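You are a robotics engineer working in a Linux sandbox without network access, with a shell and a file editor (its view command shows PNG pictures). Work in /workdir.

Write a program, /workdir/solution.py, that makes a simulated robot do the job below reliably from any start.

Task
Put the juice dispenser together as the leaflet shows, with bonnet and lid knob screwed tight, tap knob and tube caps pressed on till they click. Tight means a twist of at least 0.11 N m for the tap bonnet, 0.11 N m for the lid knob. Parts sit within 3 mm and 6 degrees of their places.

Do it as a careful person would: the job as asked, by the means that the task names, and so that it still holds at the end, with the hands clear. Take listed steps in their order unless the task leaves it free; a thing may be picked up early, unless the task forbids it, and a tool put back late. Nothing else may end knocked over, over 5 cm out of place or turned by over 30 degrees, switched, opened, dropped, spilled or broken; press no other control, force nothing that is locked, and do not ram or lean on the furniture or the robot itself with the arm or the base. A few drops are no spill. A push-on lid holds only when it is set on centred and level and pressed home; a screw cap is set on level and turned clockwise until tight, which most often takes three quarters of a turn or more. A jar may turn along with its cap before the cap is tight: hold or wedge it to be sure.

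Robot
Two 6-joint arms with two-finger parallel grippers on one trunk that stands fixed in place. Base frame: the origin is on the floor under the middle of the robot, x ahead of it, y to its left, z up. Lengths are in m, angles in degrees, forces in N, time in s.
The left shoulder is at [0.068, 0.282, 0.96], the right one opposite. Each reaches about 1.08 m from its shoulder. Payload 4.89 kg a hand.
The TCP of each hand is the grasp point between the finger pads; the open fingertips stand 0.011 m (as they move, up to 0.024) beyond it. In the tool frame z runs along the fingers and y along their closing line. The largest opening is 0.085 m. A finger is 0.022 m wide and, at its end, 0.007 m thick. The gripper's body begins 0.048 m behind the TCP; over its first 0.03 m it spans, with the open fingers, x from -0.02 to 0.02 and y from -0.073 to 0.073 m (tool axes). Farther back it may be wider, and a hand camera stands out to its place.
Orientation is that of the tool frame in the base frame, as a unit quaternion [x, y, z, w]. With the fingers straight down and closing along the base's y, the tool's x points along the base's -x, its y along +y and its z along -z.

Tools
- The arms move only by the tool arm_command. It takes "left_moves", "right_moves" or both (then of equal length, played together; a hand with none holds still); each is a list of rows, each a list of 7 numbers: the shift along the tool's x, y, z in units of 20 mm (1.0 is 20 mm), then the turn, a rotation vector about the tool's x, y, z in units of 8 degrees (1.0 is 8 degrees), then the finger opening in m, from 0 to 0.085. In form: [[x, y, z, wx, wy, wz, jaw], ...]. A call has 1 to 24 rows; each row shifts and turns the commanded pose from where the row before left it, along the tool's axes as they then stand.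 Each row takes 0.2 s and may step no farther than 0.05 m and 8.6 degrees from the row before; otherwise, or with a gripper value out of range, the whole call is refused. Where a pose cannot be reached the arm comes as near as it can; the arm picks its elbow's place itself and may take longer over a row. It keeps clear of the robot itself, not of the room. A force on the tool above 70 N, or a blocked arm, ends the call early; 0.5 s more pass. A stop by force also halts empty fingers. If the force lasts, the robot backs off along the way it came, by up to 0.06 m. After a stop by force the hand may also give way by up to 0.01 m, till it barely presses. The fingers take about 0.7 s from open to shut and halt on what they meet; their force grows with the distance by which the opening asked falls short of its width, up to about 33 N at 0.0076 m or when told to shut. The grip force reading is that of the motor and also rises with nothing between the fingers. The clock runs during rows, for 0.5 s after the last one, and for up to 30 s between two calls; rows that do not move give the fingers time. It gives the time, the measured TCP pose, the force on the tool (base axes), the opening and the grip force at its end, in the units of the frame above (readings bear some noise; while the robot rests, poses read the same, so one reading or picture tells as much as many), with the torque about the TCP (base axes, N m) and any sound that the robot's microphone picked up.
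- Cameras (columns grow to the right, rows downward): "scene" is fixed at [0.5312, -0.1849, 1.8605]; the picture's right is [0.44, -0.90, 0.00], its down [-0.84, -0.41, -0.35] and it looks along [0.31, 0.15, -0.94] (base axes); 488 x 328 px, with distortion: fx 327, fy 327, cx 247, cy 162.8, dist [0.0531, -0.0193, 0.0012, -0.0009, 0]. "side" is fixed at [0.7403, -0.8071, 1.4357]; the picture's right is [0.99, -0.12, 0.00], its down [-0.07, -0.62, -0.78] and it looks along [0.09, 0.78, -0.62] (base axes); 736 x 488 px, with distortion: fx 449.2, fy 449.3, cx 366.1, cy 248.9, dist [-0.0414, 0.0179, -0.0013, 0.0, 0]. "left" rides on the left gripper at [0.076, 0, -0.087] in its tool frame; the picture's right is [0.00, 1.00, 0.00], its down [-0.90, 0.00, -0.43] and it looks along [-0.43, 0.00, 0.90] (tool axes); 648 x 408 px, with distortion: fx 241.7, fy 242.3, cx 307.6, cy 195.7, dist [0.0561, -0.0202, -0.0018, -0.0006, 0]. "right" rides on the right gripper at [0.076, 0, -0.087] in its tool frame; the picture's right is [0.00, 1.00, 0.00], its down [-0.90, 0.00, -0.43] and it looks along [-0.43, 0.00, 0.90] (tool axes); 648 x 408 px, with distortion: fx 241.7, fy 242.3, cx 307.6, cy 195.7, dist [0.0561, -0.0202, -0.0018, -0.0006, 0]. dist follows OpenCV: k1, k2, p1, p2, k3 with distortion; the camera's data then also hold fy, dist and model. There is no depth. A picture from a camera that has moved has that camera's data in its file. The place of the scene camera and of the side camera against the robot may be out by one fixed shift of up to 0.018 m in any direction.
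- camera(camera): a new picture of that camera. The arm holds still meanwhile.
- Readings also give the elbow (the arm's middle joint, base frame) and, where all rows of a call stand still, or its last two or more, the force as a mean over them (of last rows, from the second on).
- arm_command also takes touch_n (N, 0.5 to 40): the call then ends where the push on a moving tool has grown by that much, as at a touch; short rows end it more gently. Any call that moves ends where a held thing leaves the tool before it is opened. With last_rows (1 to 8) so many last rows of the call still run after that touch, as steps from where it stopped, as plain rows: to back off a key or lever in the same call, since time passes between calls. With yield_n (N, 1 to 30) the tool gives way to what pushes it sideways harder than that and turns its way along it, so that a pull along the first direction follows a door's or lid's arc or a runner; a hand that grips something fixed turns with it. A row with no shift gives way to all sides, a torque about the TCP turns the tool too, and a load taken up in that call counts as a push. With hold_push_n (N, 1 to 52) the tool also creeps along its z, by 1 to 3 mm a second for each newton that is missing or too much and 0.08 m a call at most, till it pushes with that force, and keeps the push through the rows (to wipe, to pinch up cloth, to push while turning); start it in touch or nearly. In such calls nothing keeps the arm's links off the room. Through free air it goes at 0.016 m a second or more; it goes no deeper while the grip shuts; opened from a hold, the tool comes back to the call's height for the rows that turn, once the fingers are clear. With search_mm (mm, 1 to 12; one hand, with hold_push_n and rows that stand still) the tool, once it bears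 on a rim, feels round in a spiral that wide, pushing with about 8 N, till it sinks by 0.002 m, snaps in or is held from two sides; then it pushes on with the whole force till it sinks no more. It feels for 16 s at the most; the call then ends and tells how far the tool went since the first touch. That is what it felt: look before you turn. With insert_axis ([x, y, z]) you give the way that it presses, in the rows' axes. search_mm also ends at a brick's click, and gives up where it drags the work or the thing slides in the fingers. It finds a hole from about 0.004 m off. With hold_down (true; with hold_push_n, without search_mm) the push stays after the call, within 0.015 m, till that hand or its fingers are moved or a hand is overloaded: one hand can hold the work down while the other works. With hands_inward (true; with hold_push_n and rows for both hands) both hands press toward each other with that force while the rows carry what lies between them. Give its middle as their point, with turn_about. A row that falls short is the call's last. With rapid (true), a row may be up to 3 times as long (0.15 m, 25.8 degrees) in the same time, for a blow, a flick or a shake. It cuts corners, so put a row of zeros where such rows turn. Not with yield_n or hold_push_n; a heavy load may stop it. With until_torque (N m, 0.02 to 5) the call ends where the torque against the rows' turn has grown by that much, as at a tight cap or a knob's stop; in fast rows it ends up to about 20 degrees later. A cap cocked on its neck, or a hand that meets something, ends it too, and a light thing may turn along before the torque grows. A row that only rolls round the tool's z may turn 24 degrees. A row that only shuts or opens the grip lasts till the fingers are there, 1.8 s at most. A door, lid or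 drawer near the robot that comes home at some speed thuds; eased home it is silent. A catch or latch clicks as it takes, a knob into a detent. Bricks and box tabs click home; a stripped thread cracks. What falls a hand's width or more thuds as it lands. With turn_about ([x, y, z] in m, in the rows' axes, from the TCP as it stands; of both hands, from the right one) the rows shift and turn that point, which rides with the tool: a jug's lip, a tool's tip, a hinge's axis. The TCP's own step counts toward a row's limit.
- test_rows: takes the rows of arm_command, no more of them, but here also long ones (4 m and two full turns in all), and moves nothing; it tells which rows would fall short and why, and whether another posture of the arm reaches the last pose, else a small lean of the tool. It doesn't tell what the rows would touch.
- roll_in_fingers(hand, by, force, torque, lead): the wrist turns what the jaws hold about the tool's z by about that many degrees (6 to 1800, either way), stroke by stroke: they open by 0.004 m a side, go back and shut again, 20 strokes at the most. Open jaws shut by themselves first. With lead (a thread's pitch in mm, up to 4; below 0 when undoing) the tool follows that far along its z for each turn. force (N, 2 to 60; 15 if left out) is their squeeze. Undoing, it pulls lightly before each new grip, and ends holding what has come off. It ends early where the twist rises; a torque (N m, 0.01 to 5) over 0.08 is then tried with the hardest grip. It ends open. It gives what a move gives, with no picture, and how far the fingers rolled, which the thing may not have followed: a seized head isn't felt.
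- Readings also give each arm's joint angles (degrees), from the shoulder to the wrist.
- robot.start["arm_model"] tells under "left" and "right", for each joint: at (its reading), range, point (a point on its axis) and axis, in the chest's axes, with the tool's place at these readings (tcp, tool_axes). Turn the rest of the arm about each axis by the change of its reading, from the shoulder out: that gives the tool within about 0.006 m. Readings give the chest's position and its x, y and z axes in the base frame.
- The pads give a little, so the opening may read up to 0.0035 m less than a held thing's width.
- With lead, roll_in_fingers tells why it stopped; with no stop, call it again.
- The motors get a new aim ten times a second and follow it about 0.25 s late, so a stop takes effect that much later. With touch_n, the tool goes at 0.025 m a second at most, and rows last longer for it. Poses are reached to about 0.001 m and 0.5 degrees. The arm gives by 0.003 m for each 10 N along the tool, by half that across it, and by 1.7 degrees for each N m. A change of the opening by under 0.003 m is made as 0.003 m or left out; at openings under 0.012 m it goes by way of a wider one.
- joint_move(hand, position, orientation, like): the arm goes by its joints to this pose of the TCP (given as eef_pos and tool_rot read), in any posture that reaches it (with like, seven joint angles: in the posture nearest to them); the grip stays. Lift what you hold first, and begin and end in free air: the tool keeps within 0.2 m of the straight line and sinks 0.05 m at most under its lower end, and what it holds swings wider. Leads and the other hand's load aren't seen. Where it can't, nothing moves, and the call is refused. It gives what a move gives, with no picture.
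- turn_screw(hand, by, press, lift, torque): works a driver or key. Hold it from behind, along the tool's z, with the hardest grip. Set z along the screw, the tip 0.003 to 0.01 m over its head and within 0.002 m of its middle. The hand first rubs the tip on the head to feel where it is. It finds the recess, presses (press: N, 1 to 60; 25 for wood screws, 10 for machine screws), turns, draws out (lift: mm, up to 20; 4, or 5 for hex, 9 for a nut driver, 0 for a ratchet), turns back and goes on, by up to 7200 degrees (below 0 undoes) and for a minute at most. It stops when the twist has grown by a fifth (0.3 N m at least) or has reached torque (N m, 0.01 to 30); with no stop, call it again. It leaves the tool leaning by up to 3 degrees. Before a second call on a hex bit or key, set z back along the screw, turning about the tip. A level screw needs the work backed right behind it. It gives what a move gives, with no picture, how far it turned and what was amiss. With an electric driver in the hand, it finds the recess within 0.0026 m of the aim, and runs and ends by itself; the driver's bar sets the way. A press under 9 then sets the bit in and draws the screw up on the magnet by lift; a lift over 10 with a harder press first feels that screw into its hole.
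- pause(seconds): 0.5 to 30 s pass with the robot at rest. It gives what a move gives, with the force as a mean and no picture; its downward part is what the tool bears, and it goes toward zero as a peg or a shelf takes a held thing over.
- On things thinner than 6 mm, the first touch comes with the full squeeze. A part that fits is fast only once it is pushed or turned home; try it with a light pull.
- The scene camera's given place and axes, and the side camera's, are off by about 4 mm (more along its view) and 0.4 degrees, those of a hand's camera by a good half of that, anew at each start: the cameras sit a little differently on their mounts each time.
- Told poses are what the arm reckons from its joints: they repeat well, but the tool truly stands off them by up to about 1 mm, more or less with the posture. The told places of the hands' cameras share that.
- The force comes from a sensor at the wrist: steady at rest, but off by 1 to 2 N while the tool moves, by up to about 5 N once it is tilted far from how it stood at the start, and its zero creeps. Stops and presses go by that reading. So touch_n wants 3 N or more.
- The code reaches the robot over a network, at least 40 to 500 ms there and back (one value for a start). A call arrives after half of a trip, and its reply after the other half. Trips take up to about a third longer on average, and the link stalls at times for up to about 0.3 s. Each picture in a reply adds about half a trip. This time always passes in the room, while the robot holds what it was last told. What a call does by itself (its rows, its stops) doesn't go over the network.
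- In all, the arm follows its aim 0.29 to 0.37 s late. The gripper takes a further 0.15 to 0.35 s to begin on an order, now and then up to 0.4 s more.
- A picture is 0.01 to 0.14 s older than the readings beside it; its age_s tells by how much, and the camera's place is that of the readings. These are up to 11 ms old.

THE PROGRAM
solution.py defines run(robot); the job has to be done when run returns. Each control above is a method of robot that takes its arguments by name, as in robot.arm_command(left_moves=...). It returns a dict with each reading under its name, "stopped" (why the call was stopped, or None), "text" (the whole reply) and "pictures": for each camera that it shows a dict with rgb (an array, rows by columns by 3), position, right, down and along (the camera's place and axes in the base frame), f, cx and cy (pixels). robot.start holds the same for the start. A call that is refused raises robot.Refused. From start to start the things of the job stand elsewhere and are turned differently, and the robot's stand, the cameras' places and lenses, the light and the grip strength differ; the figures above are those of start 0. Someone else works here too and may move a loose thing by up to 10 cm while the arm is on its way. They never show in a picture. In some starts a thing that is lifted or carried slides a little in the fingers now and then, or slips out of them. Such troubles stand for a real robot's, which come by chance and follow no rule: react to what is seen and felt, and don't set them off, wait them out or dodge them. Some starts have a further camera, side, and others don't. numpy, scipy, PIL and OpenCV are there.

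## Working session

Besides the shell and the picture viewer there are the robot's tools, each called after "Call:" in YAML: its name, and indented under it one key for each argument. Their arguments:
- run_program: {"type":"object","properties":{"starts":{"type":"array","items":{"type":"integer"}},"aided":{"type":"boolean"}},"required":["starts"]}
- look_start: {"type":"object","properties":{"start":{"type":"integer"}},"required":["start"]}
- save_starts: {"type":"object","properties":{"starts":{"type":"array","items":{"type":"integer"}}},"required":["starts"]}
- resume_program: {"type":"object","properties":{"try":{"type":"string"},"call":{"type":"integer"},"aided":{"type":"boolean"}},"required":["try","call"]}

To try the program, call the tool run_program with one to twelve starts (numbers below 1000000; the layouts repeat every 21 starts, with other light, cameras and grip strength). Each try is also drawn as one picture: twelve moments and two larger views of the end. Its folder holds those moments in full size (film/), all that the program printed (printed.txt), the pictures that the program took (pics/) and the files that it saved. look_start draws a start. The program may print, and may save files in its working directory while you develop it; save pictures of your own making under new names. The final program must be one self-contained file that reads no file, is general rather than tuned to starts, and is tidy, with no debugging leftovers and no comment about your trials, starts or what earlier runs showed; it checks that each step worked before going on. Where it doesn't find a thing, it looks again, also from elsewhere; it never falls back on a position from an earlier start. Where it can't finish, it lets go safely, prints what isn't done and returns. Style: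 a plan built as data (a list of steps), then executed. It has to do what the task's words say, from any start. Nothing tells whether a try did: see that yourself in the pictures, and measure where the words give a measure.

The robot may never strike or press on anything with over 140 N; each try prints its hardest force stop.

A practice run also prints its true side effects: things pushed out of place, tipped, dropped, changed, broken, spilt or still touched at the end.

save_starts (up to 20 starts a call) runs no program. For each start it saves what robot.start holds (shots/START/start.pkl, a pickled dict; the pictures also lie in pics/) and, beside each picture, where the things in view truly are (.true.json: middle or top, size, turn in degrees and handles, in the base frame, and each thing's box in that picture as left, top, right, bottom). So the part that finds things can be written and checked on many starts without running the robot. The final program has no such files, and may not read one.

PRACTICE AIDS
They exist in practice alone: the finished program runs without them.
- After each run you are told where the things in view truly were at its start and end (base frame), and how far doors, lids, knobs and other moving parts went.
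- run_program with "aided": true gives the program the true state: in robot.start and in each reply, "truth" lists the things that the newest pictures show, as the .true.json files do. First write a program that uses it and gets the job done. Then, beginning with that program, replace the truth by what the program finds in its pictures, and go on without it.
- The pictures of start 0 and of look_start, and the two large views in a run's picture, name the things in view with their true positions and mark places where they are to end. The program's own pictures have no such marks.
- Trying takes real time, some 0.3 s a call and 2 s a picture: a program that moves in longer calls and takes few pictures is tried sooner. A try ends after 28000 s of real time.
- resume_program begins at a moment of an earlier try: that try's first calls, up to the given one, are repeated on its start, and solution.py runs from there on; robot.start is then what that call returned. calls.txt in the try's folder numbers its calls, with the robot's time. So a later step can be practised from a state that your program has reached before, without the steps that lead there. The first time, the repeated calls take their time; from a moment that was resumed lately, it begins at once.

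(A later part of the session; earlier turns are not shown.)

```bash
cd /workdir && cat src/c_vision.py src/c_wfind.py
```

```text
# ---------------------------------------------------------------- pictures

# Straight stretches of the open hand's outline as its camera sees them (tool frame, mm; mirrored in y).
HAND_OUTLINE = np.array([
    [(-10.2, 42.39, 6.05), (-9.45, 41.96, -25.44)], [(6.97, 42.31, 10.21), (-4.01, 41.66, 8.74)],
    [(10.33, 48.49, 8.54), (10.85, 43.19, 7.7)], [(8.5, 54.77, -10.58), (8.94, 54.5, -21.56)],
    [(9.71, 66.33, -35.83), (8.58, 61.38, -32.87)], [(13.7, 71.47, -46.45), (13.67, 71.95, -42.85)],
    [(18.02, 30.29, -48.12), (18.0, 24.22, -55.21)], [(11.77, 4.05, -49.98), (12.63, 10.2, -49.53)],
    [(11.51, 2.39, -50.64), (13.79, -2.22, -52.54)]])


def hand_shadow(opening):
    """The border of what the left half of the hand hides from its camera (tool frame)."""
    w, tip = opening / 2 / MM, tip_reach(opening) / MM
    return np.array([(13, 72, -72), (11, w + 34, tip - 49), (10, w + 23, tip - 45), (9, w + 14, tip - 20),
                     (11.5, w + 8, tip - 8), (11.5, w + 8, tip), (11.5, w - 0.5, tip), (-11, w - 0.5, tip),
                     (-11, w - 1, tip - 38), (-12, max(w - 5, 0), tip - 47), (22, min(w, 18), -50), (22, 0, -50),
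                     (0, 0, -85), (0, 72, -85)]) * MM


class View:
    """A picture with its camera. A hand's picture comes with the hand's pose and opening, and with
    the correction of the camera's told place on it."""

    def __init__(self, picture, tool=None, opening=OPEN, mount=Pose()):
        told = Pose(picture["position"], np.array([picture[k] for k in ("right", "down", "along")], float).T)
        self.pose, self.tool, self.opening = told @ mount, tool, opening
        self.focal = np.array([picture["f"], picture.get("fy", picture["f"])])
        self.centre = np.array([picture["cx"], picture["cy"]])
        self.dist = np.array(picture.get("dist", np.zeros(5)), float)
        self.rgb = cv2.GaussianBlur(np.asarray(picture["rgb"], np.float32)[:, :, :3], (0, 0), 0.6)
        self.clear = np.zeros(self.rgb.shape[:2], np.uint8)
        self.clear[3:-3, 3:-3] = 1
        for sign in (-1, 1) if tool else ():
            cv2.fillPoly(self.clear, [self.project(tool @ (hand_shadow(opening) * (1, sign, 1))).astype(np.int32)], 0)

    @cached_property
    def grain(self):
        grain = edge_grain(self.rgb, 0.05)
        return cv2.GaussianBlur(grain, (0, 0), 0.6) - 0.7 * cv2.GaussianBlur(grain, (0, 0), 2.5)

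    @cached_property
    def level(self):
        return np.log(np.median(self.rgb[::4, ::4], (0, 1)) + 10).mean()

    def from_hand(self):
        """The same view in the hand's frame."""
        view = copy(self)
        view.pose, view.tool = self.tool.inv() @ self.pose, Pose()
        return view

    def project(self, points):
        """Pixels of points in the base frame; far outside the picture for what is not before the lens."""
        local = (points - self.pose.p) @ self.pose.R
        depth = np.maximum(local[..., 2], 1e-3)
        x, y = local[..., 0] / depth, local[..., 1] / depth
        r2 = np.minimum(x * x + y * y, 3.0)
        k1, k2, p1, p2, k3 = self.dist
        radial = 1 + r2 * (k1 + r2 * (k2 + r2 * k3))
        xy = np.stack([x * radial + 2 * p1 * x * y + p2 * (r2 + 2 * x * x),
                       y * radial + p1 * (r2 + 2 * y * y) + 2 * p2 * x * y], -1)
        return np.clip(xy * self.focal + self.centre, -2000, 2000)

    def sample(self, image, pixels, how=cv2.INTER_LINEAR):
        grid = pixels.astype(np.float32).reshape(-1, pixels.shape[-2], 2)
        return cv2.remap(image, grid, None, how).reshape(pixels.shape[:-1] + image.shape[2:])

    def sees(self, pixels):
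        return self.sample(self.clear, pixels, cv2.INTER_NEAREST) > 0

    def hide(self, balls):
        """Leaves out what these balls (x, y, z, radius) cover."""
        radii = self.focal[0] * balls[:, 3] / ((balls[:, :3] - self.pose.p) @ self.pose.R[:, 2])
        for pixel, radius in zip(self.project(balls[:, :3]), radii):
            cv2.circle(self.clear, pixel.astype(int).tolist(), int(np.clip(radius, 0, 1000)), 0, -1)

    def likeness(self, other, points):
        """How much the edges round these points are as in another view of that camera. None if they are hidden."""
        patch = np.zeros_like(self.clear)
        cv2.fillConvexPoly(patch, cv2.convexHull(self.project(points).astype(np.int32)), 1)
        patch = cv2.dilate(patch, np.ones((9, 9)))
        shown = patch & self.clear & other.clear > 0
        a, b = self.grain[shown].ravel(), other.grain[shown].ravel()
        return float(a @ b / norm(a) / norm(b)) if shown.sum() > 0.6 * patch.sum() else None

    def trace(self, outline):
        """Pixels and unit normals of outline points (x, y, z and a tangent)."""
        pixels = self.project(outline[:, :3])
        along = self.project(outline[:, :3] + 1e-4 * outline[:, 3:]) - pixels
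        return pixels, along[:, ::-1] * (-1, 1) / np.maximum(norm(along), 1e-9)[:, None]

    def edges(self, pixels, normals, spread):
        """For each pixel: how far along its normal the likeliest edge lies, and how clear that edge is (0 to 1)."""
        steps = np.arange(-3 * spread - 1, 3 * spread + 1.01, 0.25)
        across = pixels[:, None] + steps[:, None] * normals[:, None]
        along = normals[:, None, ::-1] * (-1, 1)
        colours = np.mean([self.sample(self.rgb, across + k * along, cv2.INTER_CUBIC) for k in (-1.2, 0, 1.2)], 0)
        slope = norm(colours[:, 4:] - colours[:, :-4]) / (colours.mean((1, 2)) + 25)[:, None]
        before, here, after, steps = slope[:, :-2], slope[:, 1:-1], slope[:, 2:], steps[3:-3]
        merit = (here >= before) * (here > after) * np.sqrt(here) * np.exp(-0.5 * (steps / spread) ** 2)
        best = np.arange(len(pixels)), merit.argmax(1)
        before, here, after = before[best], here[best], after[best]
        offset = steps[best[1]] + np.clip(0.125 * (before - after) / np.minimum(before - 2 * here + after, -1e-9), -1, 1)
        return offset, (merit[best] > 0) * here ** 2 / (here ** 2 + 0.07 ** 2)


def edge_grain(rgb, faint):
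    """For each pixel: the direction across its edge as (cos 2a, sin 2a), shorter where the edge is faint."""
    dx, dy = (cv2.Sobel(rgb, cv2.CV_32F, *order, scale=0.125) for order in ((1, 0), (0, 1)))
    xx, yy, xy = (dx * dx).sum(2), (dy * dy).sum(2), (dx * dy).sum(2)
    floor = (faint * (cv2.blur(rgb.mean(2), (7, 7)) + 25)) ** 2
    return np.stack([xx - yy, 2 * xy], -1) / (xx + yy + floor)[..., None]


def doubled(directions):
    x, y = directions[..., 0], directions[..., 1]
    return np.stack([x * x - y * y, 2 * x * y], -1)


def placed(pose, outline):
    return np.c_[pose @ outline[:, :3], outline[:, 3:] @ pose.R.T]


def whole_outline(name, pose, eye):
    outline = np.vstack([solid.outline(pose.inv() @ eye) for solid in SHAPES[name]])
    return outline * (MM, MM, MM, 1, 1, 1)


def unhidden(points, eye, things):
    """Which points no thing ({name: pose}) hides from the eye."""
    way = (eye - points) / norm(eye - points)[:, None]
    steps = np.r_[1:30:1.5, 30:300:4] * MM
    rays = points[:, None] + way[:, None] * steps[steps < norm(eye - points).min(), None]
    clear = np.ones(len(points), bool)
    for name, pose in things.items():
        near = norm(rays - pose.p) < extent(name)
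        if name != "leaflet" and near.any():
            local = pose.inv() @ rays[near]
            near[near] = np.min([solid.distance(local) for solid in SHAPES[name] if solid.opaque], 0) < -0.3 * MM
            clear &= ~near.any(1)
    return clear


def seen_outline(name, pose, view, others):
    """The points of a part's outline that the view shows, in the part's frame."""
    outline = whole_outline(name, pose, view.pose.p)
    points = pose @ outline[:, :3]
    shown = view.sees(view.project(points))
    if view.tool:
        shown |= (np.abs(view.tool.inv() @ points) < (0.03, view.opening / 2 - MM, 0.03)).all(1)
    if shown.any():
        shown[shown] = unhidden(points[shown], view.pose.p, {**others, name: pose})
    return outline[shown]


def nudged(pose, change):
    return Pose(pose.p + change[:3] * MM, rot(change[3:]) @ pose.R)


def fit_outline(pose, sights, freedom, spreads=(2.0, 1.4, 1.0, 0.8, 0.7)):
    """Moves a pose till its outlines, as (view, outline) pairs, lie on edges in the pictures.

    `freedom` tells how far it may shift (mm) and turn about the base's axes. Gives the pose and
    how well the pictures bear it out (0 to 1).
    """
    change, support = np.zeros(6), []
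    for spread in spreads:
        stiffness = np.diag(1 / (np.square(freedom) + 1e-8))
        pull, now, support = -stiffness @ change, nudged(pose, change), []
        for view, outline in sights:
            world = placed(now, outline)
            pixels, normals = view.trace(world)
            offset, clearness = view.edges(pixels, normals, spread)
            moved = view.project(world[:, :3] + 0.1 * MM * np.eye(3)[:, None]) - pixels
            shift = 10 * (moved * normals).sum(2).T
            slopes = np.c_[shift, np.radians(np.cross((world[:, :3] - now.p) / MM, shift))]
            weight = clearness / (1 + (offset / (0.6 * spread)) ** 2)
            stiffness += slopes.T @ (slopes * weight[:, None])
            pull += slopes.T @ (weight * offset)
            support.append(clearness * np.exp(-0.5 * (offset / 0.9) ** 2))
        change += np.linalg.solve(stiffness, pull)
    return nudged(pose, change), float(np.concatenate(support).mean())


def shift_grid(reach, step):
    """Shifts out to `reach` (x, y, z), all in mm."""
    return np.array(list(product(*[np.arange(-(r // step), r // step + 1) * step for r in reach]))) * MM


def turn_grid(reach, steps):
    """Rotation vectors out to `reach` (x, y, z), in these steps."""
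    return list(product(*[np.arange(-(r // step), r // step + 1) * step for r, step in zip(reach, steps)]))


def best_match(pose, sights, shifts, turns=((0, 0, 0),)):
    """Of these shifts and turns of a pose, the one whose outlines follow the pictures' edges best."""
    poses = [Pose(pose.p, rot(turn) @ pose.R) for turn in turns]
    scores = np.zeros((len(poses), len(shifts)))
    for (k, turned), (view, outline) in product(enumerate(poses), sights):
        world = placed(turned, outline)
        for some in np.array_split(world, 1 + len(world) * len(shifts) // 200000):
            grain = view.sample(view.grain, view.project(some[:, :3] + shifts[:, None]))
            scores[k] += np.einsum("ijk,jk->i", grain, doubled(view.trace(some)[1]))
    k, j = np.unravel_index(scores.argmax(), scores.shape)
    return poses[k].shifted(shifts[j])


def refit(pose, sights, freedom, shifts, turns):
    """Fits a pose from where it is or, if that is clearly better, from the best of these shifts and turns."""
    near, far = (fit_outline(guess, sights, freedom, (1.4, 1.0, 0.8, 0.7))
                 for guess in (pose, best_match(pose, sights, shifts, turns)))
    return far if far[1] > near[1] + 0.08 else near


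def camera_mount(pictures, tool):
    """How a hand's camera sits off its told place, judged by where the open hand shows in its pictures.

    `tool` is the hand's pose at the last of them.
    """
    view = View({**pictures[-1], "rgb": np.mean([picture["rgb"] for picture in pictures], 0)})
    stretches = np.vstack([HAND_OUTLINE, HAND_OUTLINE * (1, -1, 1)]) * MM
    outline = np.array([[*point, *(b - a) / norm(b - a)] for a, b in stretches for point in np.linspace(a, b, 8)])
    sights = [(view, placed(view.pose.inv() @ tool, outline))]
    pose = best_match(view.pose, sights, shift_grid((5, 5, 10), 0.7) @ view.pose.R.T)
    return fit_outline(pose, sights, (5, 5, 5, 0.35, 0.35, 0.35))[0].inv() @ view.pose


def yellowness(view, points):
    """How yellow the view shows the points, and which of them it shows."""
    pixels = view.project(points)
    return np.log(view.sample(view.rgb, pixels) + 25) @ (0.5, 0.5, -1), view.sees(pixels)


def level_grid(half, cell):
    return np.stack(np.meshgrid(*[np.arange(-h, h, cell) for h in half], [0], indexing="ij"), -1)[:, :, 0]


def find_table(views):
    """The table top's pose: where, before the robot, its outline has wood inside and none outside."""
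    cell, size = 0.01, 80
    grid = level_grid((0.25 + size * cell, 0.45 + size * cell), cell) + (0.9, 0, TABLE_Z)
    slope = np.zeros(grid.shape[:2] + (2,), np.float32)
    for view in views:
        yellow, seen = yellowness(view, grid)
        rise = np.stack(np.gradient(cv2.GaussianBlur(yellow, (0, 0), 1.0)), -1)
        slope += np.tanh(rise / 0.08) * cv2.erode(np.uint8(seen), np.ones((7, 7)))[..., None]
    found = []
    for yaw in range(-30, 31):
        stamp = np.zeros((2 * size + 1, 2 * size + 1, 2), np.float32)
        corners = TABLE_HALF * [(1, 1), (-1, 1), (-1, -1), (1, -1)] @ rot(yaw * UP)[:2, :2].T
        for a, b in zip(corners, np.roll(corners, -1, 0)):
            i, j = np.round(np.linspace(a, b, round(norm(b - a) / cell)) / cell).astype(int).T + size
            np.add.at(stamp, (i, j), (b - a)[::-1] * (-1, 1) / norm(b - a))
        _, score, _, (j, i) = cv2.minMaxLoc(cv2.matchTemplate(slope, stamp, cv2.TM_CCORR))
        found.append((score, *grid[i + size, j + size], yaw))
    return upright(*max(found)[1:])


def find_leaflet(views, table):
    """The leaflet's pose: where no view shows wood on its board, while wood shows before and beside it."""
    cell, rest = 0.01, Pose((0, 0, 0.005), rot((0, -56, 0)))
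    grid = table @ level_grid(TABLE_HALF, cell)
    across = np.linspace(-0.23, 0.23, 24)
    yaws = np.arange(-44, 45, 2)
    scores = np.zeros((len(yaws), *grid.shape[:2]))
    usual = [np.percentile(yellow[seen], 60) for yellow, seen in (yellowness(view, grid) for view in views)]
    for up in (-0.02, 0.02, 0.06, 0.12, 0.18, 0.24):
        row = rest @ np.c_[0 * across + up, across, 0 * across]
        yellow, seen = np.array([yellowness(view, grid + max(row[0, 2], 0) * UP) for view in views]).swapaxes(0, 1)
        wood = (seen * (yellow > np.reshape(usual, (-1, 1, 1)) - 0.2)).sum(0) / (seen.sum(0) + 0.1)
        weights = np.where(np.abs(across) > SHAPES["leaflet"][0].half[1] * MM, 1, -np.sign(up))
        for score, yaw in zip(scores, yaws):
            stamp = np.zeros((61, 61))
            np.add.at(stamp, tuple(np.round(row @ rot(yaw * UP)[:2].T / cell).astype(int).T + 30), weights)
            score += cv2.filter2D(wood, -1, stamp, borderType=cv2.BORDER_CONSTANT)
    has_room = (np.abs(table.inv() @ grid)[..., :2] < TABLE_HALF - 0.14).all(-1)
    k, i, j = np.unravel_index(np.where(has_room, scores, -np.inf).argmax(), scores.shape)
    return upright(*grid[i, j], table.yaw + yaws[k]) @ rest


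# ---------------------------------------------------------------- finding things

# For each part, the lowest and highest (red - green, blue - green, brightness) of its top, in logarithms.
TINTS = {
    "tap knob": ((0.5, -0.5, -0.8), (1.6, 0.1, 0.6)),
    "ice cap": ((-1.2, 0.2, -0.8), (-0.25, 0.9, 0.7)),
    "infuser cap": ((-1.1, -1.4, -0.8), (-0.3, -0.45, 0.6)),
    "lid knob": ((-0.45, -0.5, -3.0), (0.25, 0.25, -0.4)),
    "ice tube": ((-0.45, -0.9, -3.5), (0.5, 0.2, -1.1)),
    "infuser": ((-0.1, -0.45, -0.8), (0.15, 0.1, 0.4)),
    "pan": ((-0.12, -0.15, -0.6), (0.08, 0.15, 0.4)),
    "bonnet": ((-0.1, -0.27, -0.4), (0.1, 0.1, 1.2)),
    "plunger": ((-0.08, -0.2, 0.2), (0.1, 0.1, 1.2)),
    "lid": ((-0.2, -0.3, -0.7), (0.08, 0.1, 1.0)),
}
CELL, BORDER = 0.002, 100


def tint_match(name, pose, views, others):
    """How well the part's colour suits it (0 to 1)."""
    if name not in TINTS or name == "ice tube" and pose.tilt > 30:
        return 1.0
    solid = max(SHAPES[name], key=lambda s: s.r + s.half[0])
    height = solid.z1 - (solid.z1 - solid.z0) * pose.tilt / 180
    spots = pose @ (solid.rim(height, 0.45 * (solid.r + solid.half[0]))[:, :3] * MM)
    tints = []
    for view in views:
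        pixels = view.project(spots)
        shown = view.sees(pixels) & unhidden(spots, view.pose.p, others)
        if shown.mean() > 0.5:
            red, green, blue = np.log(np.median(view.sample(view.rgb, pixels)[shown], 0) + 10)
            tints.append((red - green, blue - green, (red + green + blue) / 3 - view.level))
    if not tints:
        return 0.5
    tint = np.median(tints, 0)
    leeway = (0.08, 0.12, 0.25 if pose.tilt < 3 else 0.6)
    return float(np.exp(-0.5 * norm((tint - np.clip(tint, *TINTS[name])) / leeway) ** 2))


def level_outline(name, pose):
    """What shows from straight above of a part's more or less level edges."""
    eye = 0.6 * UP
    outline = placed(pose, whole_outline(name, pose, eye))
    return outline[(np.abs(outline[:, 5]) < 0.6) & unhidden(outline[:, :3], eye, {name: pose})]


def propped(name, rest, most):
    """A rest, and the same tilted by up to that angle as if propped on something."""
    half = np.abs((hull(name) - middle(name)) @ rest.R.T).max(0)
    about_y, about_x = (np.linspace(-most, most, 1 + 2 * round(np.radians(most) * h / 0.007)) for h in half[:2])
    about_y, about_x = about_y * (len(about_y) > 1), about_x * (len(about_x) > 1 and not is_round(name))
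    turns = {(abs(x), abs(y) if rest.tilt % 180 < 1 else y, 0) for x in about_x for y in about_y}
    return [resting(name, rot(turn) @ rest.R) for turn in sorted(turns)]


def settled(name, pose):
    """The pose lying plainly on the table if it is near that. A round part's y axis is made level."""
    centre = pose @ middle(name)
    if is_round(name):
        R = rot(bearing(pose.R[:, 2]) * UP) @ rot((0, pose.tilt, 0))
        pose = Pose(centre - R @ middle(name), R)
    for rest, half_turn in product(rests(name), (0, 180)):
        turn = Pose(R=pose.R @ rot(half_turn * UP) @ rest.R.T)
        plain = upright(*centre[:2], TABLE_Z, turn.yaw) @ rest
        if turn.tilt < 12 and heights(name, pose)[1] < heights(name, plain)[1] + 0.006:
            return plain
    return pose


@dataclass
class Find:
    """A pose of a part, how well the pictures bear it out (0 to 1), and how much speaks for it in all."""
    pose: Pose
    merit: float
    evidence: float


class Chart:
    """Edges that several views agree on, in level planes over a patch of the table.

    What the `known` things ({name: pose}) cover is left out.
    """

    def __init__(self, views, room, frame, half, known):
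        self.views, self.room, self.frame, self.known = views, room, frame, known
        self.axes = [np.arange(-h, h, CELL) for h in half]
        self.shape = len(self.axes[1]), len(self.axes[0])
        self.planes = {}

    @cached_property
    def covers(self):
        """For each view and pixel: how high the tallest known thing is that shows there."""
        covers = [np.zeros(view.clear.shape, np.float32) for view in self.views]
        bodies = [pose @ (np.vstack([solid.rim(solid.z0), solid.rim(solid.z1)])[:, :3] * MM)
                  for name, pose in self.known.items() for solid in SHAPES[name] if solid.opaque]
        for body, (view, cover) in product(sorted(bodies, key=lambda b: b[:, 2].max()), zip(self.views, covers)):
            cv2.fillConvexPoly(cover, cv2.convexHull(view.project(body).astype(np.int32)), body[:, 2].max())
        return [cv2.dilate(cover, np.ones((3, 3))) for cover in covers]

    def plane(self, level):
        if level not in self.planes:
            grid = self.frame @ np.stack(np.meshgrid(*self.axes, [level * 2 * CELL]), -1)[:, :, 0]
            total, weights = 0.0, 0.15
            for view, cover in zip(self.views, self.covers):
                pixels = view.project(grid)
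                shown = view.sees(pixels) & (view.sample(cover, pixels, cv2.INTER_NEAREST) < grid[..., 2] + 0.006)
                steep = np.maximum((view.pose.p[2] - grid[..., 2]) / norm(grid - view.pose.p), 0) ** 3
                weight = (steep * cv2.erode(shown.astype(np.uint8), np.ones((3, 3))))[..., None]
                total, weights = total + weight * edge_grain(view.sample(view.rgb, pixels), 0.04), weights + weight
            self.planes[level] = [np.pad(np.float32(total / weights)[..., k], BORDER) for k in (0, 1)]
        return self.planes[level]

    def response(self, outline, corner=(0, 0), shape=None):
        """How well an outline (chart's axes) is borne out with its origin at each cell, or at those of a window."""
        height, width = shape or self.shape
        score = np.zeros((height, width), np.float32)
        cells = np.round(outline[:, :3] / CELL / (1, 1, 2)).astype(int) + (corner[1] + BORDER, corner[0] + BORDER, 0)
        for (column, row, level), weights in zip(cells, -doubled(outline[:, 3:]) / len(outline)):
            for plane, weight in zip(self.plane(level), weights):
                cv2.scaleAdd(plane[row:row + height, column:column + width], weight, score, score)
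        return score

    def peaks(self, outlines):
        """The cells over the table where one of the outlines fits, the best first: (cell, place, which outline)."""
        best, which = np.full(self.shape, -1.0, np.float32), np.zeros(self.shape, int)
        for k, outline in enumerate(outlines):
            score = self.response(outline)
            which[score > best] = k
            best = np.maximum(best, score)
        cells = np.argwhere(best == cv2.dilate(best, np.ones((9, 9))))
        for row, column in cells[np.argsort(-best[tuple(cells.T)])[:300]]:
            place = self.frame @ Pose((self.axes[0][column], self.axes[1][row], 0))
            if self.room.holds(place.p):
                yield (row, column), place, which[row, column]

    def candidates(self, name, ways):
        """Free poses of a part that lies in one of these ways, turned anyhow, the likeliest first."""
        options = []
        for way in ways:
            outline = level_outline(name, way)
            circles = np.abs((outline[:, :2] * outline[:, 3:5]).sum(1)) < 1e-6
            if circles.mean() > 0.2 and way.tilt % 180 < 1:
                options.append((way, outline[circles]))
                continue
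            for yaw in np.linspace(0, 360, int(norm(outline[:, :2]).max() / MM * 1.3), endpoint=False):
                turn = upright(0, 0, 0, yaw)
                options.append((turn @ way, placed(turn, outline[::1 + len(outline) // 60])))
        for cell, place, k in self.peaks([outline for _, outline in options]):
            pose = options[k][0]
            if name in ("stand", "tank"):
                pose = max((upright(0, 0, 0, yaw) for yaw in np.arange(0, 360, 1.5)),
                           key=lambda turn: self.response(placed(turn, outline[~circles]), cell, (1, 1)))
            if self.frame.p[2] > TABLE_Z or self.room.fits(name, place @ pose):
                yield place @ pose

    def nearest_views(self, pose):
        views = [view for view in self.views if view.sees(view.project(pose.p[None]))[0]]
        return sorted(views, key=lambda view: norm(view.pose.p - pose.p))[:4]

    def judge(self, name, pose, rise=0.0, tilt=0.0):
        """Fits a pose to the views nearest to it, letting it rise (mm) and tilt by about that much."""
        views = self.nearest_views(pose)
        sights = self.room.sights(name, pose, views)
        if not sights:
            return Find(pose, 0.0, 0.0)
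        pose, support = fit_outline(pose, sights, (4, 4, rise, tilt, tilt, 4 * turnable(name, pose)))
        shown = max(len(outline) / len(whole_outline(name, pose, view.pose.p)) for view, outline in sights)
        merit = support * min(1.0, 2.5 * shown) * (0.3 + 0.7 * tint_match(name, pose, views, self.room.without(name)))
        return Find(pose, merit, (merit - 0.3) * sum(len(outline) for _, outline in sights))

    def standing(self, name):
        """The best find of a part that stands upright on the table."""
        poses = list(islice(self.candidates(name, [Pose()]), 8))
        if name in self.room.hosts.values():
            last = self.room.things[name]
            sights = self.room.sights(name, last, self.nearest_views(last))
            poses.append(best_match(last, sights, shift_grid((110, 110, 0), 2.5)))
        return max((self.judge(name, pose) for pose in poses or [self.frame]), key=lambda find: find.merit)

    def lying(self, name, floors, tilt):
        """Finds of a part that lies anyhow on one of these floors, the best first."""
        finds = []
        for rest, floor in product(rests(name), floors):
            ways = [way.raised(floor) for way in propped(name, rest, tilt)]
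            poses = (pose for pose in self.candidates(name, ways) if tint_match(name, pose, self.nearest_views(pose), {}) > 0.1)
            finds += [self.judge(name, pose, 2, 3) for pose in islice(poses, 4)]
        finds = [find for find in finds if heights(name, find.pose)[0] > TABLE_Z - 0.005]
        return sorted(finds, key=lambda find: -find.evidence)
```

```bash
cd /workdir && cat src/d_motion.py src/e_grasps.py
```

```text
# ---------------------------------------------------------------- the room and the arms

class Room:
    """Where the table and the things on it are, which parts sit on which, and whether all that is known for sure."""

    def __init__(self, table):
        self.table = table
        self.things = {}
        self.hosts = {}
        self.known = False

    def without(self, *names):
        return {name: pose for name, pose in self.things.items() if name not in names}

    def stack(self, name, pose):
        """A thing at that pose, with all the parts that sit on it: {name: pose}."""
        stack = {name: pose}
        for part, host in self.hosts.items():
            if host == name:
                stack.update(self.stack(part, pose @ self.things[name].inv() @ self.things[part]))
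        return stack

    def move(self, name, pose):
        self.things.update(self.stack(name, pose))

    def sights(self, name, pose, views):
        """What the views would show of that stack: (view, outline in the thing's frame) pairs."""
        stack = self.stack(name, pose)
        things = {**self.things, **stack}
        sights = [(view, np.vstack([placed(pose.inv() @ at, seen_outline(part, at, view, things))
                                    for part, at in stack.items()])) for view in views]
        return [(view, outline) for view, outline in sights if len(outline) >= 8]

    @contextmanager
    def imagined(self):
        """Whatever is changed within is undone afterwards."""
        real = self.things, self.hosts
        self.things, self.hosts = dict(self.things), dict(self.hosts)
        try:
            yield
        finally:
            self.things, self.hosts = real

    def holds(self, points, margin=0.0):
        """Whether the points lie over the table."""
        return bool((np.abs((self.table.inv() @ points)[..., :2]) < TABLE_HALF - margin).all())

    def fits(self, name, pose):
        """Whether the part could be there: clear of the others, and not inside the tank."""
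        in_tank = name not in ("stand", "tank") and "tank" in self.things and norm(self.things["tank"].p - pose.p) < 0.075
        return not in_tank and self.clearance(balls_round(name, pose), ("table", "leaflet", *self.stack(name, pose))).min() > -0.008

    def clearance(self, balls, skip=()):
        """For each ball, the gap to the nearest of table, walls and things."""
        centres, radii = balls[..., :3], balls[..., 3]
        local = self.table.inv() @ centres
        gap = np.minimum(TABLE_HALF[0] + 0.02 - local[..., 0], TABLE_HALF[1] + 0.24 + local[..., 1])
        if "table" not in skip:
            gap = np.minimum(gap, local[..., 2])
        for name, pose in self.things.items():
            if name not in skip:
                near = norm(centres - pose.p) < extent(name) + radii + 0.1
                gap[near] = np.minimum(gap[near], distance_to(name, pose, centres[near]))
        return gap - radii

    def skyline(self, *skip):
        """A height above every part, wherever it may have been moved to."""
        tops = [heights(name, pose)[1] for name, pose in self.without("leaflet", *skip).items()]
        return max([heights("tank", self.table)[1], *tops]) + 0.015


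def apart(first, second):
    """Gaps between each posture of one arm and each of the other, both given as rows of balls."""
    a, b = first[:, None, -19:, None], second[None, :, None, -19:]
    return (norm(a[..., :3] - b[..., :3]) - a[..., 3] - b[..., 3]).min((2, 3))


class Arm:
    def __init__(self, robot, name, room):
        self.robot, self.name, self.room = robot, name, room
        self.side = 1 if name == "left" else -1
        self.home = self.station = Pose((0.42, 0.33 * self.side, 1.08), tool_rot(0))
        self.other = None
        self.mount = None
        self.jaw = OPEN
        self.load = self.in_hand = self.source = None
        self.clicked = False
        self.read(robot.start)
        self.aim = self.first = self.pose

    def read(self, reply):
        self.stopped = reply.get("stopped")
        self.pose = Pose(reply[self.name + "_eef_pos"], Rotation.from_quat(reply[self.name + "_tool_rot"]).as_matrix())
        self.force = np.array(reply[self.name + "_contact_force"], float)
        self.torque = np.array(reply[self.name + "_torque"], float)
        self.width = reply[self.name + "_gripper_width"]
        self.clicked |= bool(re.search("heard.*(snap|click)", reply.get("text", "")))
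        if self.load:
            self.room.things[self.load] = self.pose @ self.in_hand
            if self.width < 0.0008 or "left the tool" in (self.stopped or ""):
                lost, self.load, self.aim = self.load, None, self.pose
                self.room.things[lost] = grounded(lost, self.room.things[lost])
                raise Trouble(f"the {lost} slipped out of the fingers")

    def send(self, rows, **options):
        """Plays rows and keeps track of the commanded pose. Tells why they were stopped, if they were."""
        moves = {self.name + "_moves": [[float(v) for v in (*row, self.jaw)] for row in rows]}
        self.read(self.robot.arm_command(**moves, **options))
        for row in rows:
            self.aim = self.aim @ Pose(0.02 * np.array(row[:3]), rot(8 * np.array(row[3:])))
        off, turn = self.pose.p - self.aim.p, rotvec(self.pose.R @ self.aim.R.T)
        share = 1.0 if self.stopped or norm(off) > 0.001 or norm(turn) > 0.6 else 0.3
        self.aim = Pose(self.aim.p + share * off, rot(share * turn) @ self.aim.R)
        return self.stopped

    def follow(self, poses, **options):
        for k in range(0, len(poses), 24):
            steps = [a.inv() @ b for a, b in zip([self.aim] + poses[k:], poses[k:k + 24])]
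            if self.send([[*step.p / 0.02, *rotvec(step.R) / 8] for step in steps], **options):
                break
        return self.stopped

    def line(self, goal, step=0.02):
        if self.follow(between(self.aim, goal, step, 8)):
            raise Trouble(f"the {self.name} arm met something")

    def feel(self, goal, force, step=0.005):
        """Goes slowly toward the goal. Tells whether it met something."""
        return bool(self.follow(between(self.aim, goal, step, 8), touch_n=force))

    def set_jaw(self, opening):
        if opening != self.jaw:
            self.jaw = opening
            self.send([STILL] * 2)
            self.aim = self.pose

    def picture(self):
        self.read(self.robot.pause(seconds=0.5))
        self.aim = self.pose
        return self.robot.camera(camera=self.name)["pictures"][self.name]

    def look(self):
        return View(self.picture(), self.pose, self.width, self.mount)

    def reaches(self, poses, spare=0.008):
        reach, bend, roll, _ = posture(self.side, poses)
        return (reach > spare) & (np.abs(roll) < 170) & (bend > 20) & (bend < 160)

    def balls(self, poses, opening, loaded=False):
        """For each pose, balls round the load, the hand and the arm."""
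        balls = hand_balls(opening)
        if loaded:
            balls = np.vstack([balls_round(self.load, self.in_hand), balls])
        hand = np.array([np.c_[pose @ balls[:, :3], balls[:, 3]] for pose in poses])
        return np.concatenate([hand, posture(self.side, poses)[3]], 1)

    def ball_gaps(self, poses, opening, skip=(), loaded=False):
        balls = self.balls(poses, opening, loaded)
        to_other = apart(balls, self.other.balls([self.other.station], OPEN))[:, 0] - 0.03
        return np.c_[self.room.clearance(balls, skip), to_other]

    def gaps(self, poses):
        """For each pose, the smallest gap between the arm as it is now and anything else."""
        return self.ball_gaps(poses, max(self.jaw, self.width), (self.load,), bool(self.load)).min(1)

    def lowest(self, poses):
        """For each pose, the height of the lowest point of hand and load."""
        balls = self.balls(poses, max(self.jaw, self.width), bool(self.load))
        return (balls[..., 2] - balls[..., 3]).min(1)

    def at_heights(self, poses, levels, slant=False):
        """The poses moved to those heights, straight or along the fingers, and drawn in to stay within reach."""
        poses = [pose.shifted((z - pose.p[2]) * (pose.R[:, 2] / pose.R[2, 2] if slant and z > pose.p[2] else UP))
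                 for pose, z in zip(poses, levels)]
        for _ in range(6):
            lacks = 0.005 - posture(self.side, poses)[0]
            if lacks.max() < 0.001:
                break
            poses = [pose.shifted(1.1 * max(lack, 0) * heading(bearing(arm_base(self.side) - pose.p)))
                     for pose, lack in zip(poses, lacks)]
        return poses

    def rise(self, height):
        self.line(self.at_heights([self.aim], [self.aim.p[2] + height])[0], 0.01)

    def track(self, goal, bulge):
        """Poses from here to the goal along a bow that bulges sideways by that much, without the wrist wrapping."""
        for long_way in (False, True):
            poses = [self.aim] + between(self.aim, goal, 0.03 if self.load else 0.04, 8, long_way)
            if np.abs(np.diff(posture(self.side, poses)[2])).max() < 90:
                break
        aside = bulge * heading(bearing(goal.p - self.aim.p) + 90)
        return [pose.shifted(np.sin(t) * aside) for pose, t in zip(poses, np.linspace(0, np.pi, len(poses)))]

    def way_over(self, track, margin, slant):
        """Poses that follow the track, rising once to clear all by the margin. None if they cannot.

        A load is carried no higher than need be; an empty hand stays above all parts.
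        """
        start, goal = track[0], track[-1]
        own = np.array([pose.p[2] for pose in track])
        levels = own - self.lowest(track) + TABLE_Z + 0.025
        if not (self.load and self.room.known):
            levels = np.maximum(own - self.lowest(track) + self.room.skyline(self.load), own)
        levels[[0, -1]] = np.maximum(levels, own)[[0, -1]]
        blocked = np.arange(len(track))
        while len(blocked) and levels.max() < 1.4:
            blocked = blocked[self.gaps(self.at_heights([track[k] for k in blocked], levels[blocked], slant)) < margin]
            levels[blocked] += 0.015
        levels = maximum_filter1d(levels, 3)
        levels = np.minimum(np.maximum.accumulate(levels), np.maximum.accumulate(levels[::-1])[::-1])
        up, down = np.arange(own[0], levels[0], 0.04)[1:], np.arange(own[-1], levels[-1], 0.04)[:0:-1]
        stops = [start, *self.at_heights([start] * len(up) + track + [goal] * len(down), [*up, *levels, *down], slant), goal]
        poses = [pose for a, b in zip(stops, stops[1:]) if b is goal or norm(b.p - a.p) > 0.001 or b.R is not a.R
                 for pose in between(a, b, 3 * margin, 8.3)]
        wanted = np.full(len(poses), 0.003)
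        for end, gap in zip((start, goal), self.gaps([start, goal])):
            wanted = np.minimum(wanted, [gap - 0.002 + max(norm(pose.p - end.p) - 0.13, 0) for pose in poses])
        free = not len(blocked) and (posture(self.side, poses)[0] > 0).all() and (self.gaps(poses) > wanted).all()
        return poses if free else None

    def hazard(self, poses):
        """How bad it would be to lose the load on this way: high up, near the table's edge or over the tank."""
        places = np.array([pose @ self.in_hand.p for pose in poses])
        over_tank = norm((places - self.room.things["tank"].p)[:, :2]) < 0.09
        near_edge = np.array([not self.room.holds(place, 0.07) for place in places])
        return (places[:, 2] - TABLE_Z + 0.08 + 0.3 * over_tank + 0.3 * near_edge).sum()

    def route(self, goal):
        """Poses of a free way to the goal, or None."""
        bulges = norm((goal.p - self.aim.p)[:2]) * np.array([0, 0.2, -0.2, 0.4, -0.4])
        for margin, slant in product((0.016, 0.006), (False, True)):
            ways = filter(None, (self.way_over(self.track(goal, bulge), margin, slant) for bulge in bulges))
            way = min(ways, key=self.hazard, default=None) if self.load else next(ways, None)
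            if way:
                return way
        return None

    def travel(self, goal):
        """Goes to the goal by a free way, feeling its way where it ends among the parts."""
        if self.other.station is self.other.home and goal is not self.home:
            self.other.park()
        poses = self.route(goal)
        if not poses:
            raise Trouble(f"the {self.name} arm finds no free way")
        open_air = self.lowest(poses) > self.room.skyline(self.load) - 0.002
        if self.load and self.room.known:
            open_air |= np.array([norm((pose.p - goal.p)[:2]) > 0.06 for pose in poses])
        fast = np.flatnonzero([True, *open_air])[-1]
        if self.follow(poses[:fast]) or self.follow(poses[fast:], touch_n=8):
            raise Trouble(f"the {self.name} arm met something on its way")

    def park(self):
        if norm(self.pose.p - self.home.p) > 0.02:
            self.travel(self.home)


# ---------------------------------------------------------------- grasps

@dataclass(frozen=True)
class Grip:
    """How a part is held (mm, in its frame, or in that of the part on its head if `flipped`).

    The fingertips reach down to `tips`, their lower corners to `floor` when they lean. At `spots` off
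    the part's axis the fingers close along the radius, or turned from it by `turn`.
    """
    width: float
    tips: float
    floor: float
    spots: tuple = ((0, 0),)
    turn: float = 0.0
    lean: int = 60
    flipped: bool = False

    @property
    def opening(self):
        return max(self.width + 16, 22) * MM


def rim_spots(radius, angles):
    return tuple(tuple(radius * heading(angle)[:2]) for angle in angles)


def end_spots(y):
    return (0, y), (0, -y)


def either_way_up(grip, **changes):
    return [grip, replace(grip, flipped=True, **changes)]


GRIPS = {
    "stand": [Grip(5.4, 114.5, 114.5, rim_spots(78.6, range(30, 331, 15)), lean=30)],
    "pan": [Grip(2.8, 8, 6, end_spots(48.6)), *either_way_up(Grip(56, 4, 2.5, end_spots(32), 90))],
    "grate": [Grip(2.4, 19, 18, end_spots(44.6)), *either_way_up(Grip(48.6, 4, 2.5, end_spots(28), 90))],
    "tank": [Grip(3.7, 103, 103, rim_spots(73.2, range(0, 360, 15)), lean=30)],
    "plunger": [Grip(6, 38, 31)],
    "bonnet": either_way_up(Grip(40, 2.5, 2.5)),
    "tap knob": either_way_up(Grip(24.5, 8, 2.5), tips=2.5),
    "ice tube": either_way_up(Grip(40, 85, 75)),
    "infuser": either_way_up(Grip(32, 85, 75)),
    "ice cap": either_way_up(Grip(46.6, 2.5, 2.5)),
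    "infuser cap": either_way_up(Grip(38.6, 2.5, 2.5)),
    "lid": [Grip(28, 14.5, 14.5)],
    "lid knob": either_way_up(Grip(33.6, 10, 2.5), tips=2.5),
}


@dataclass
class Grasp:
    """A tool pose in a part's frame. Grasps of one kind differ only by the part's symmetry."""
    grip: Grip
    lean: float
    kind: tuple
    pose: Pose


@cache
def grasps(name):
    found = []
    for number, grip in enumerate(GRIPS[name]):
        frame = Pose(2 * middle(name), rot(ON_HEAD)) if grip.flipped else Pose()
        for spot, lean in product(grip.spots, sorted(range(-grip.lean, grip.lean + 1, 10), key=abs)):
            sine, cosine = abs(np.sin(np.radians(lean))), np.cos(np.radians(lean))
            lift = max(11 * sine - (grip.tips - grip.floor), 0)
            yaws = range(0, 360, 15) if is_round(name) else bearing(spot) + grip.turn + np.array([90, -90])
            for way, yaw in enumerate(yaws):
                R = tool_rot(yaw, lean)
                tips = (*spot, grip.tips + lift) + np.sign(lean) * lift * sine * cosine * heading(yaw)
                kind = (number, lean, way, spot)[:2 if is_round(name) else 3 if len(grip.spots) == 2 else 4]
                found.append(Grasp(grip, lean, kind, frame @ Pose(tips * MM - tip_reach(grip.width * MM) * R[:, 2], R)))
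    return found


def standoff(name, pose):
    """How far above its grasp the hand looks at the part."""
    return min(np.ptp(heights(name, pose)), 0.032) + 0.023


def crowding(gaps):
    """A cost for each row of gaps round the hand."""
    lack = np.maximum(0.015 - gaps, 0) ** 2
    return 2e4 * lack.max(1) + 4e3 * lack.sum(1)


def strain(arm, tools):
    """A cost for each pose, by how near it is to the arm's limits."""
    spare, _, roll, _ = posture(arm.side, tools)
    return np.abs(roll) / 180 + 50 * np.maximum(0.03 - spare, 0)


def usable_grasps(arm, name, pose, rise):
    """The grasps by which the arm can hold the part at that pose and raise it that far, as (cost, grasp) pairs."""
    for grip in GRIPS[name]:
        hand = hand_balls(grip.width * MM)
        options = [(grasp, pose @ grasp.pose) for grasp in grasps(name) if grasp.grip is grip]
        options = [(grasp, tool) for grasp, tool in options if tool.R[2, 2] < -0.45 and abs(tool.R[2, 1]) < 0.45
                   and (hand[:, :3] @ tool.R[2] - hand[:, 3]).min() + tool.p[2] > TABLE_Z + 0.001]
        for height in (0, rise):
            options = options and list(compress(options, arm.reaches([tool.raised(height) for _, tool in options])))
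        if not options:
            continue
        tools = [tool for _, tool in options]
        gaps = np.min([arm.ball_gaps([tool.raised(height) for tool in tools], opening, (name, "table"))
                       for height, opening in [(0, grip.width * MM), *product((0, 0.025, 0.06), [grip.opening])]], 0)
        for (grasp, tool), cost, gap in zip(options, crowding(gaps) + strain(arm, tools), gaps.min(1)):
            if gap > 0.001:
                yield cost + (180 - tool.tilt) / 8 + 20 * abs(tool.R[2, 1]) + grip.turn / 30, grasp
```

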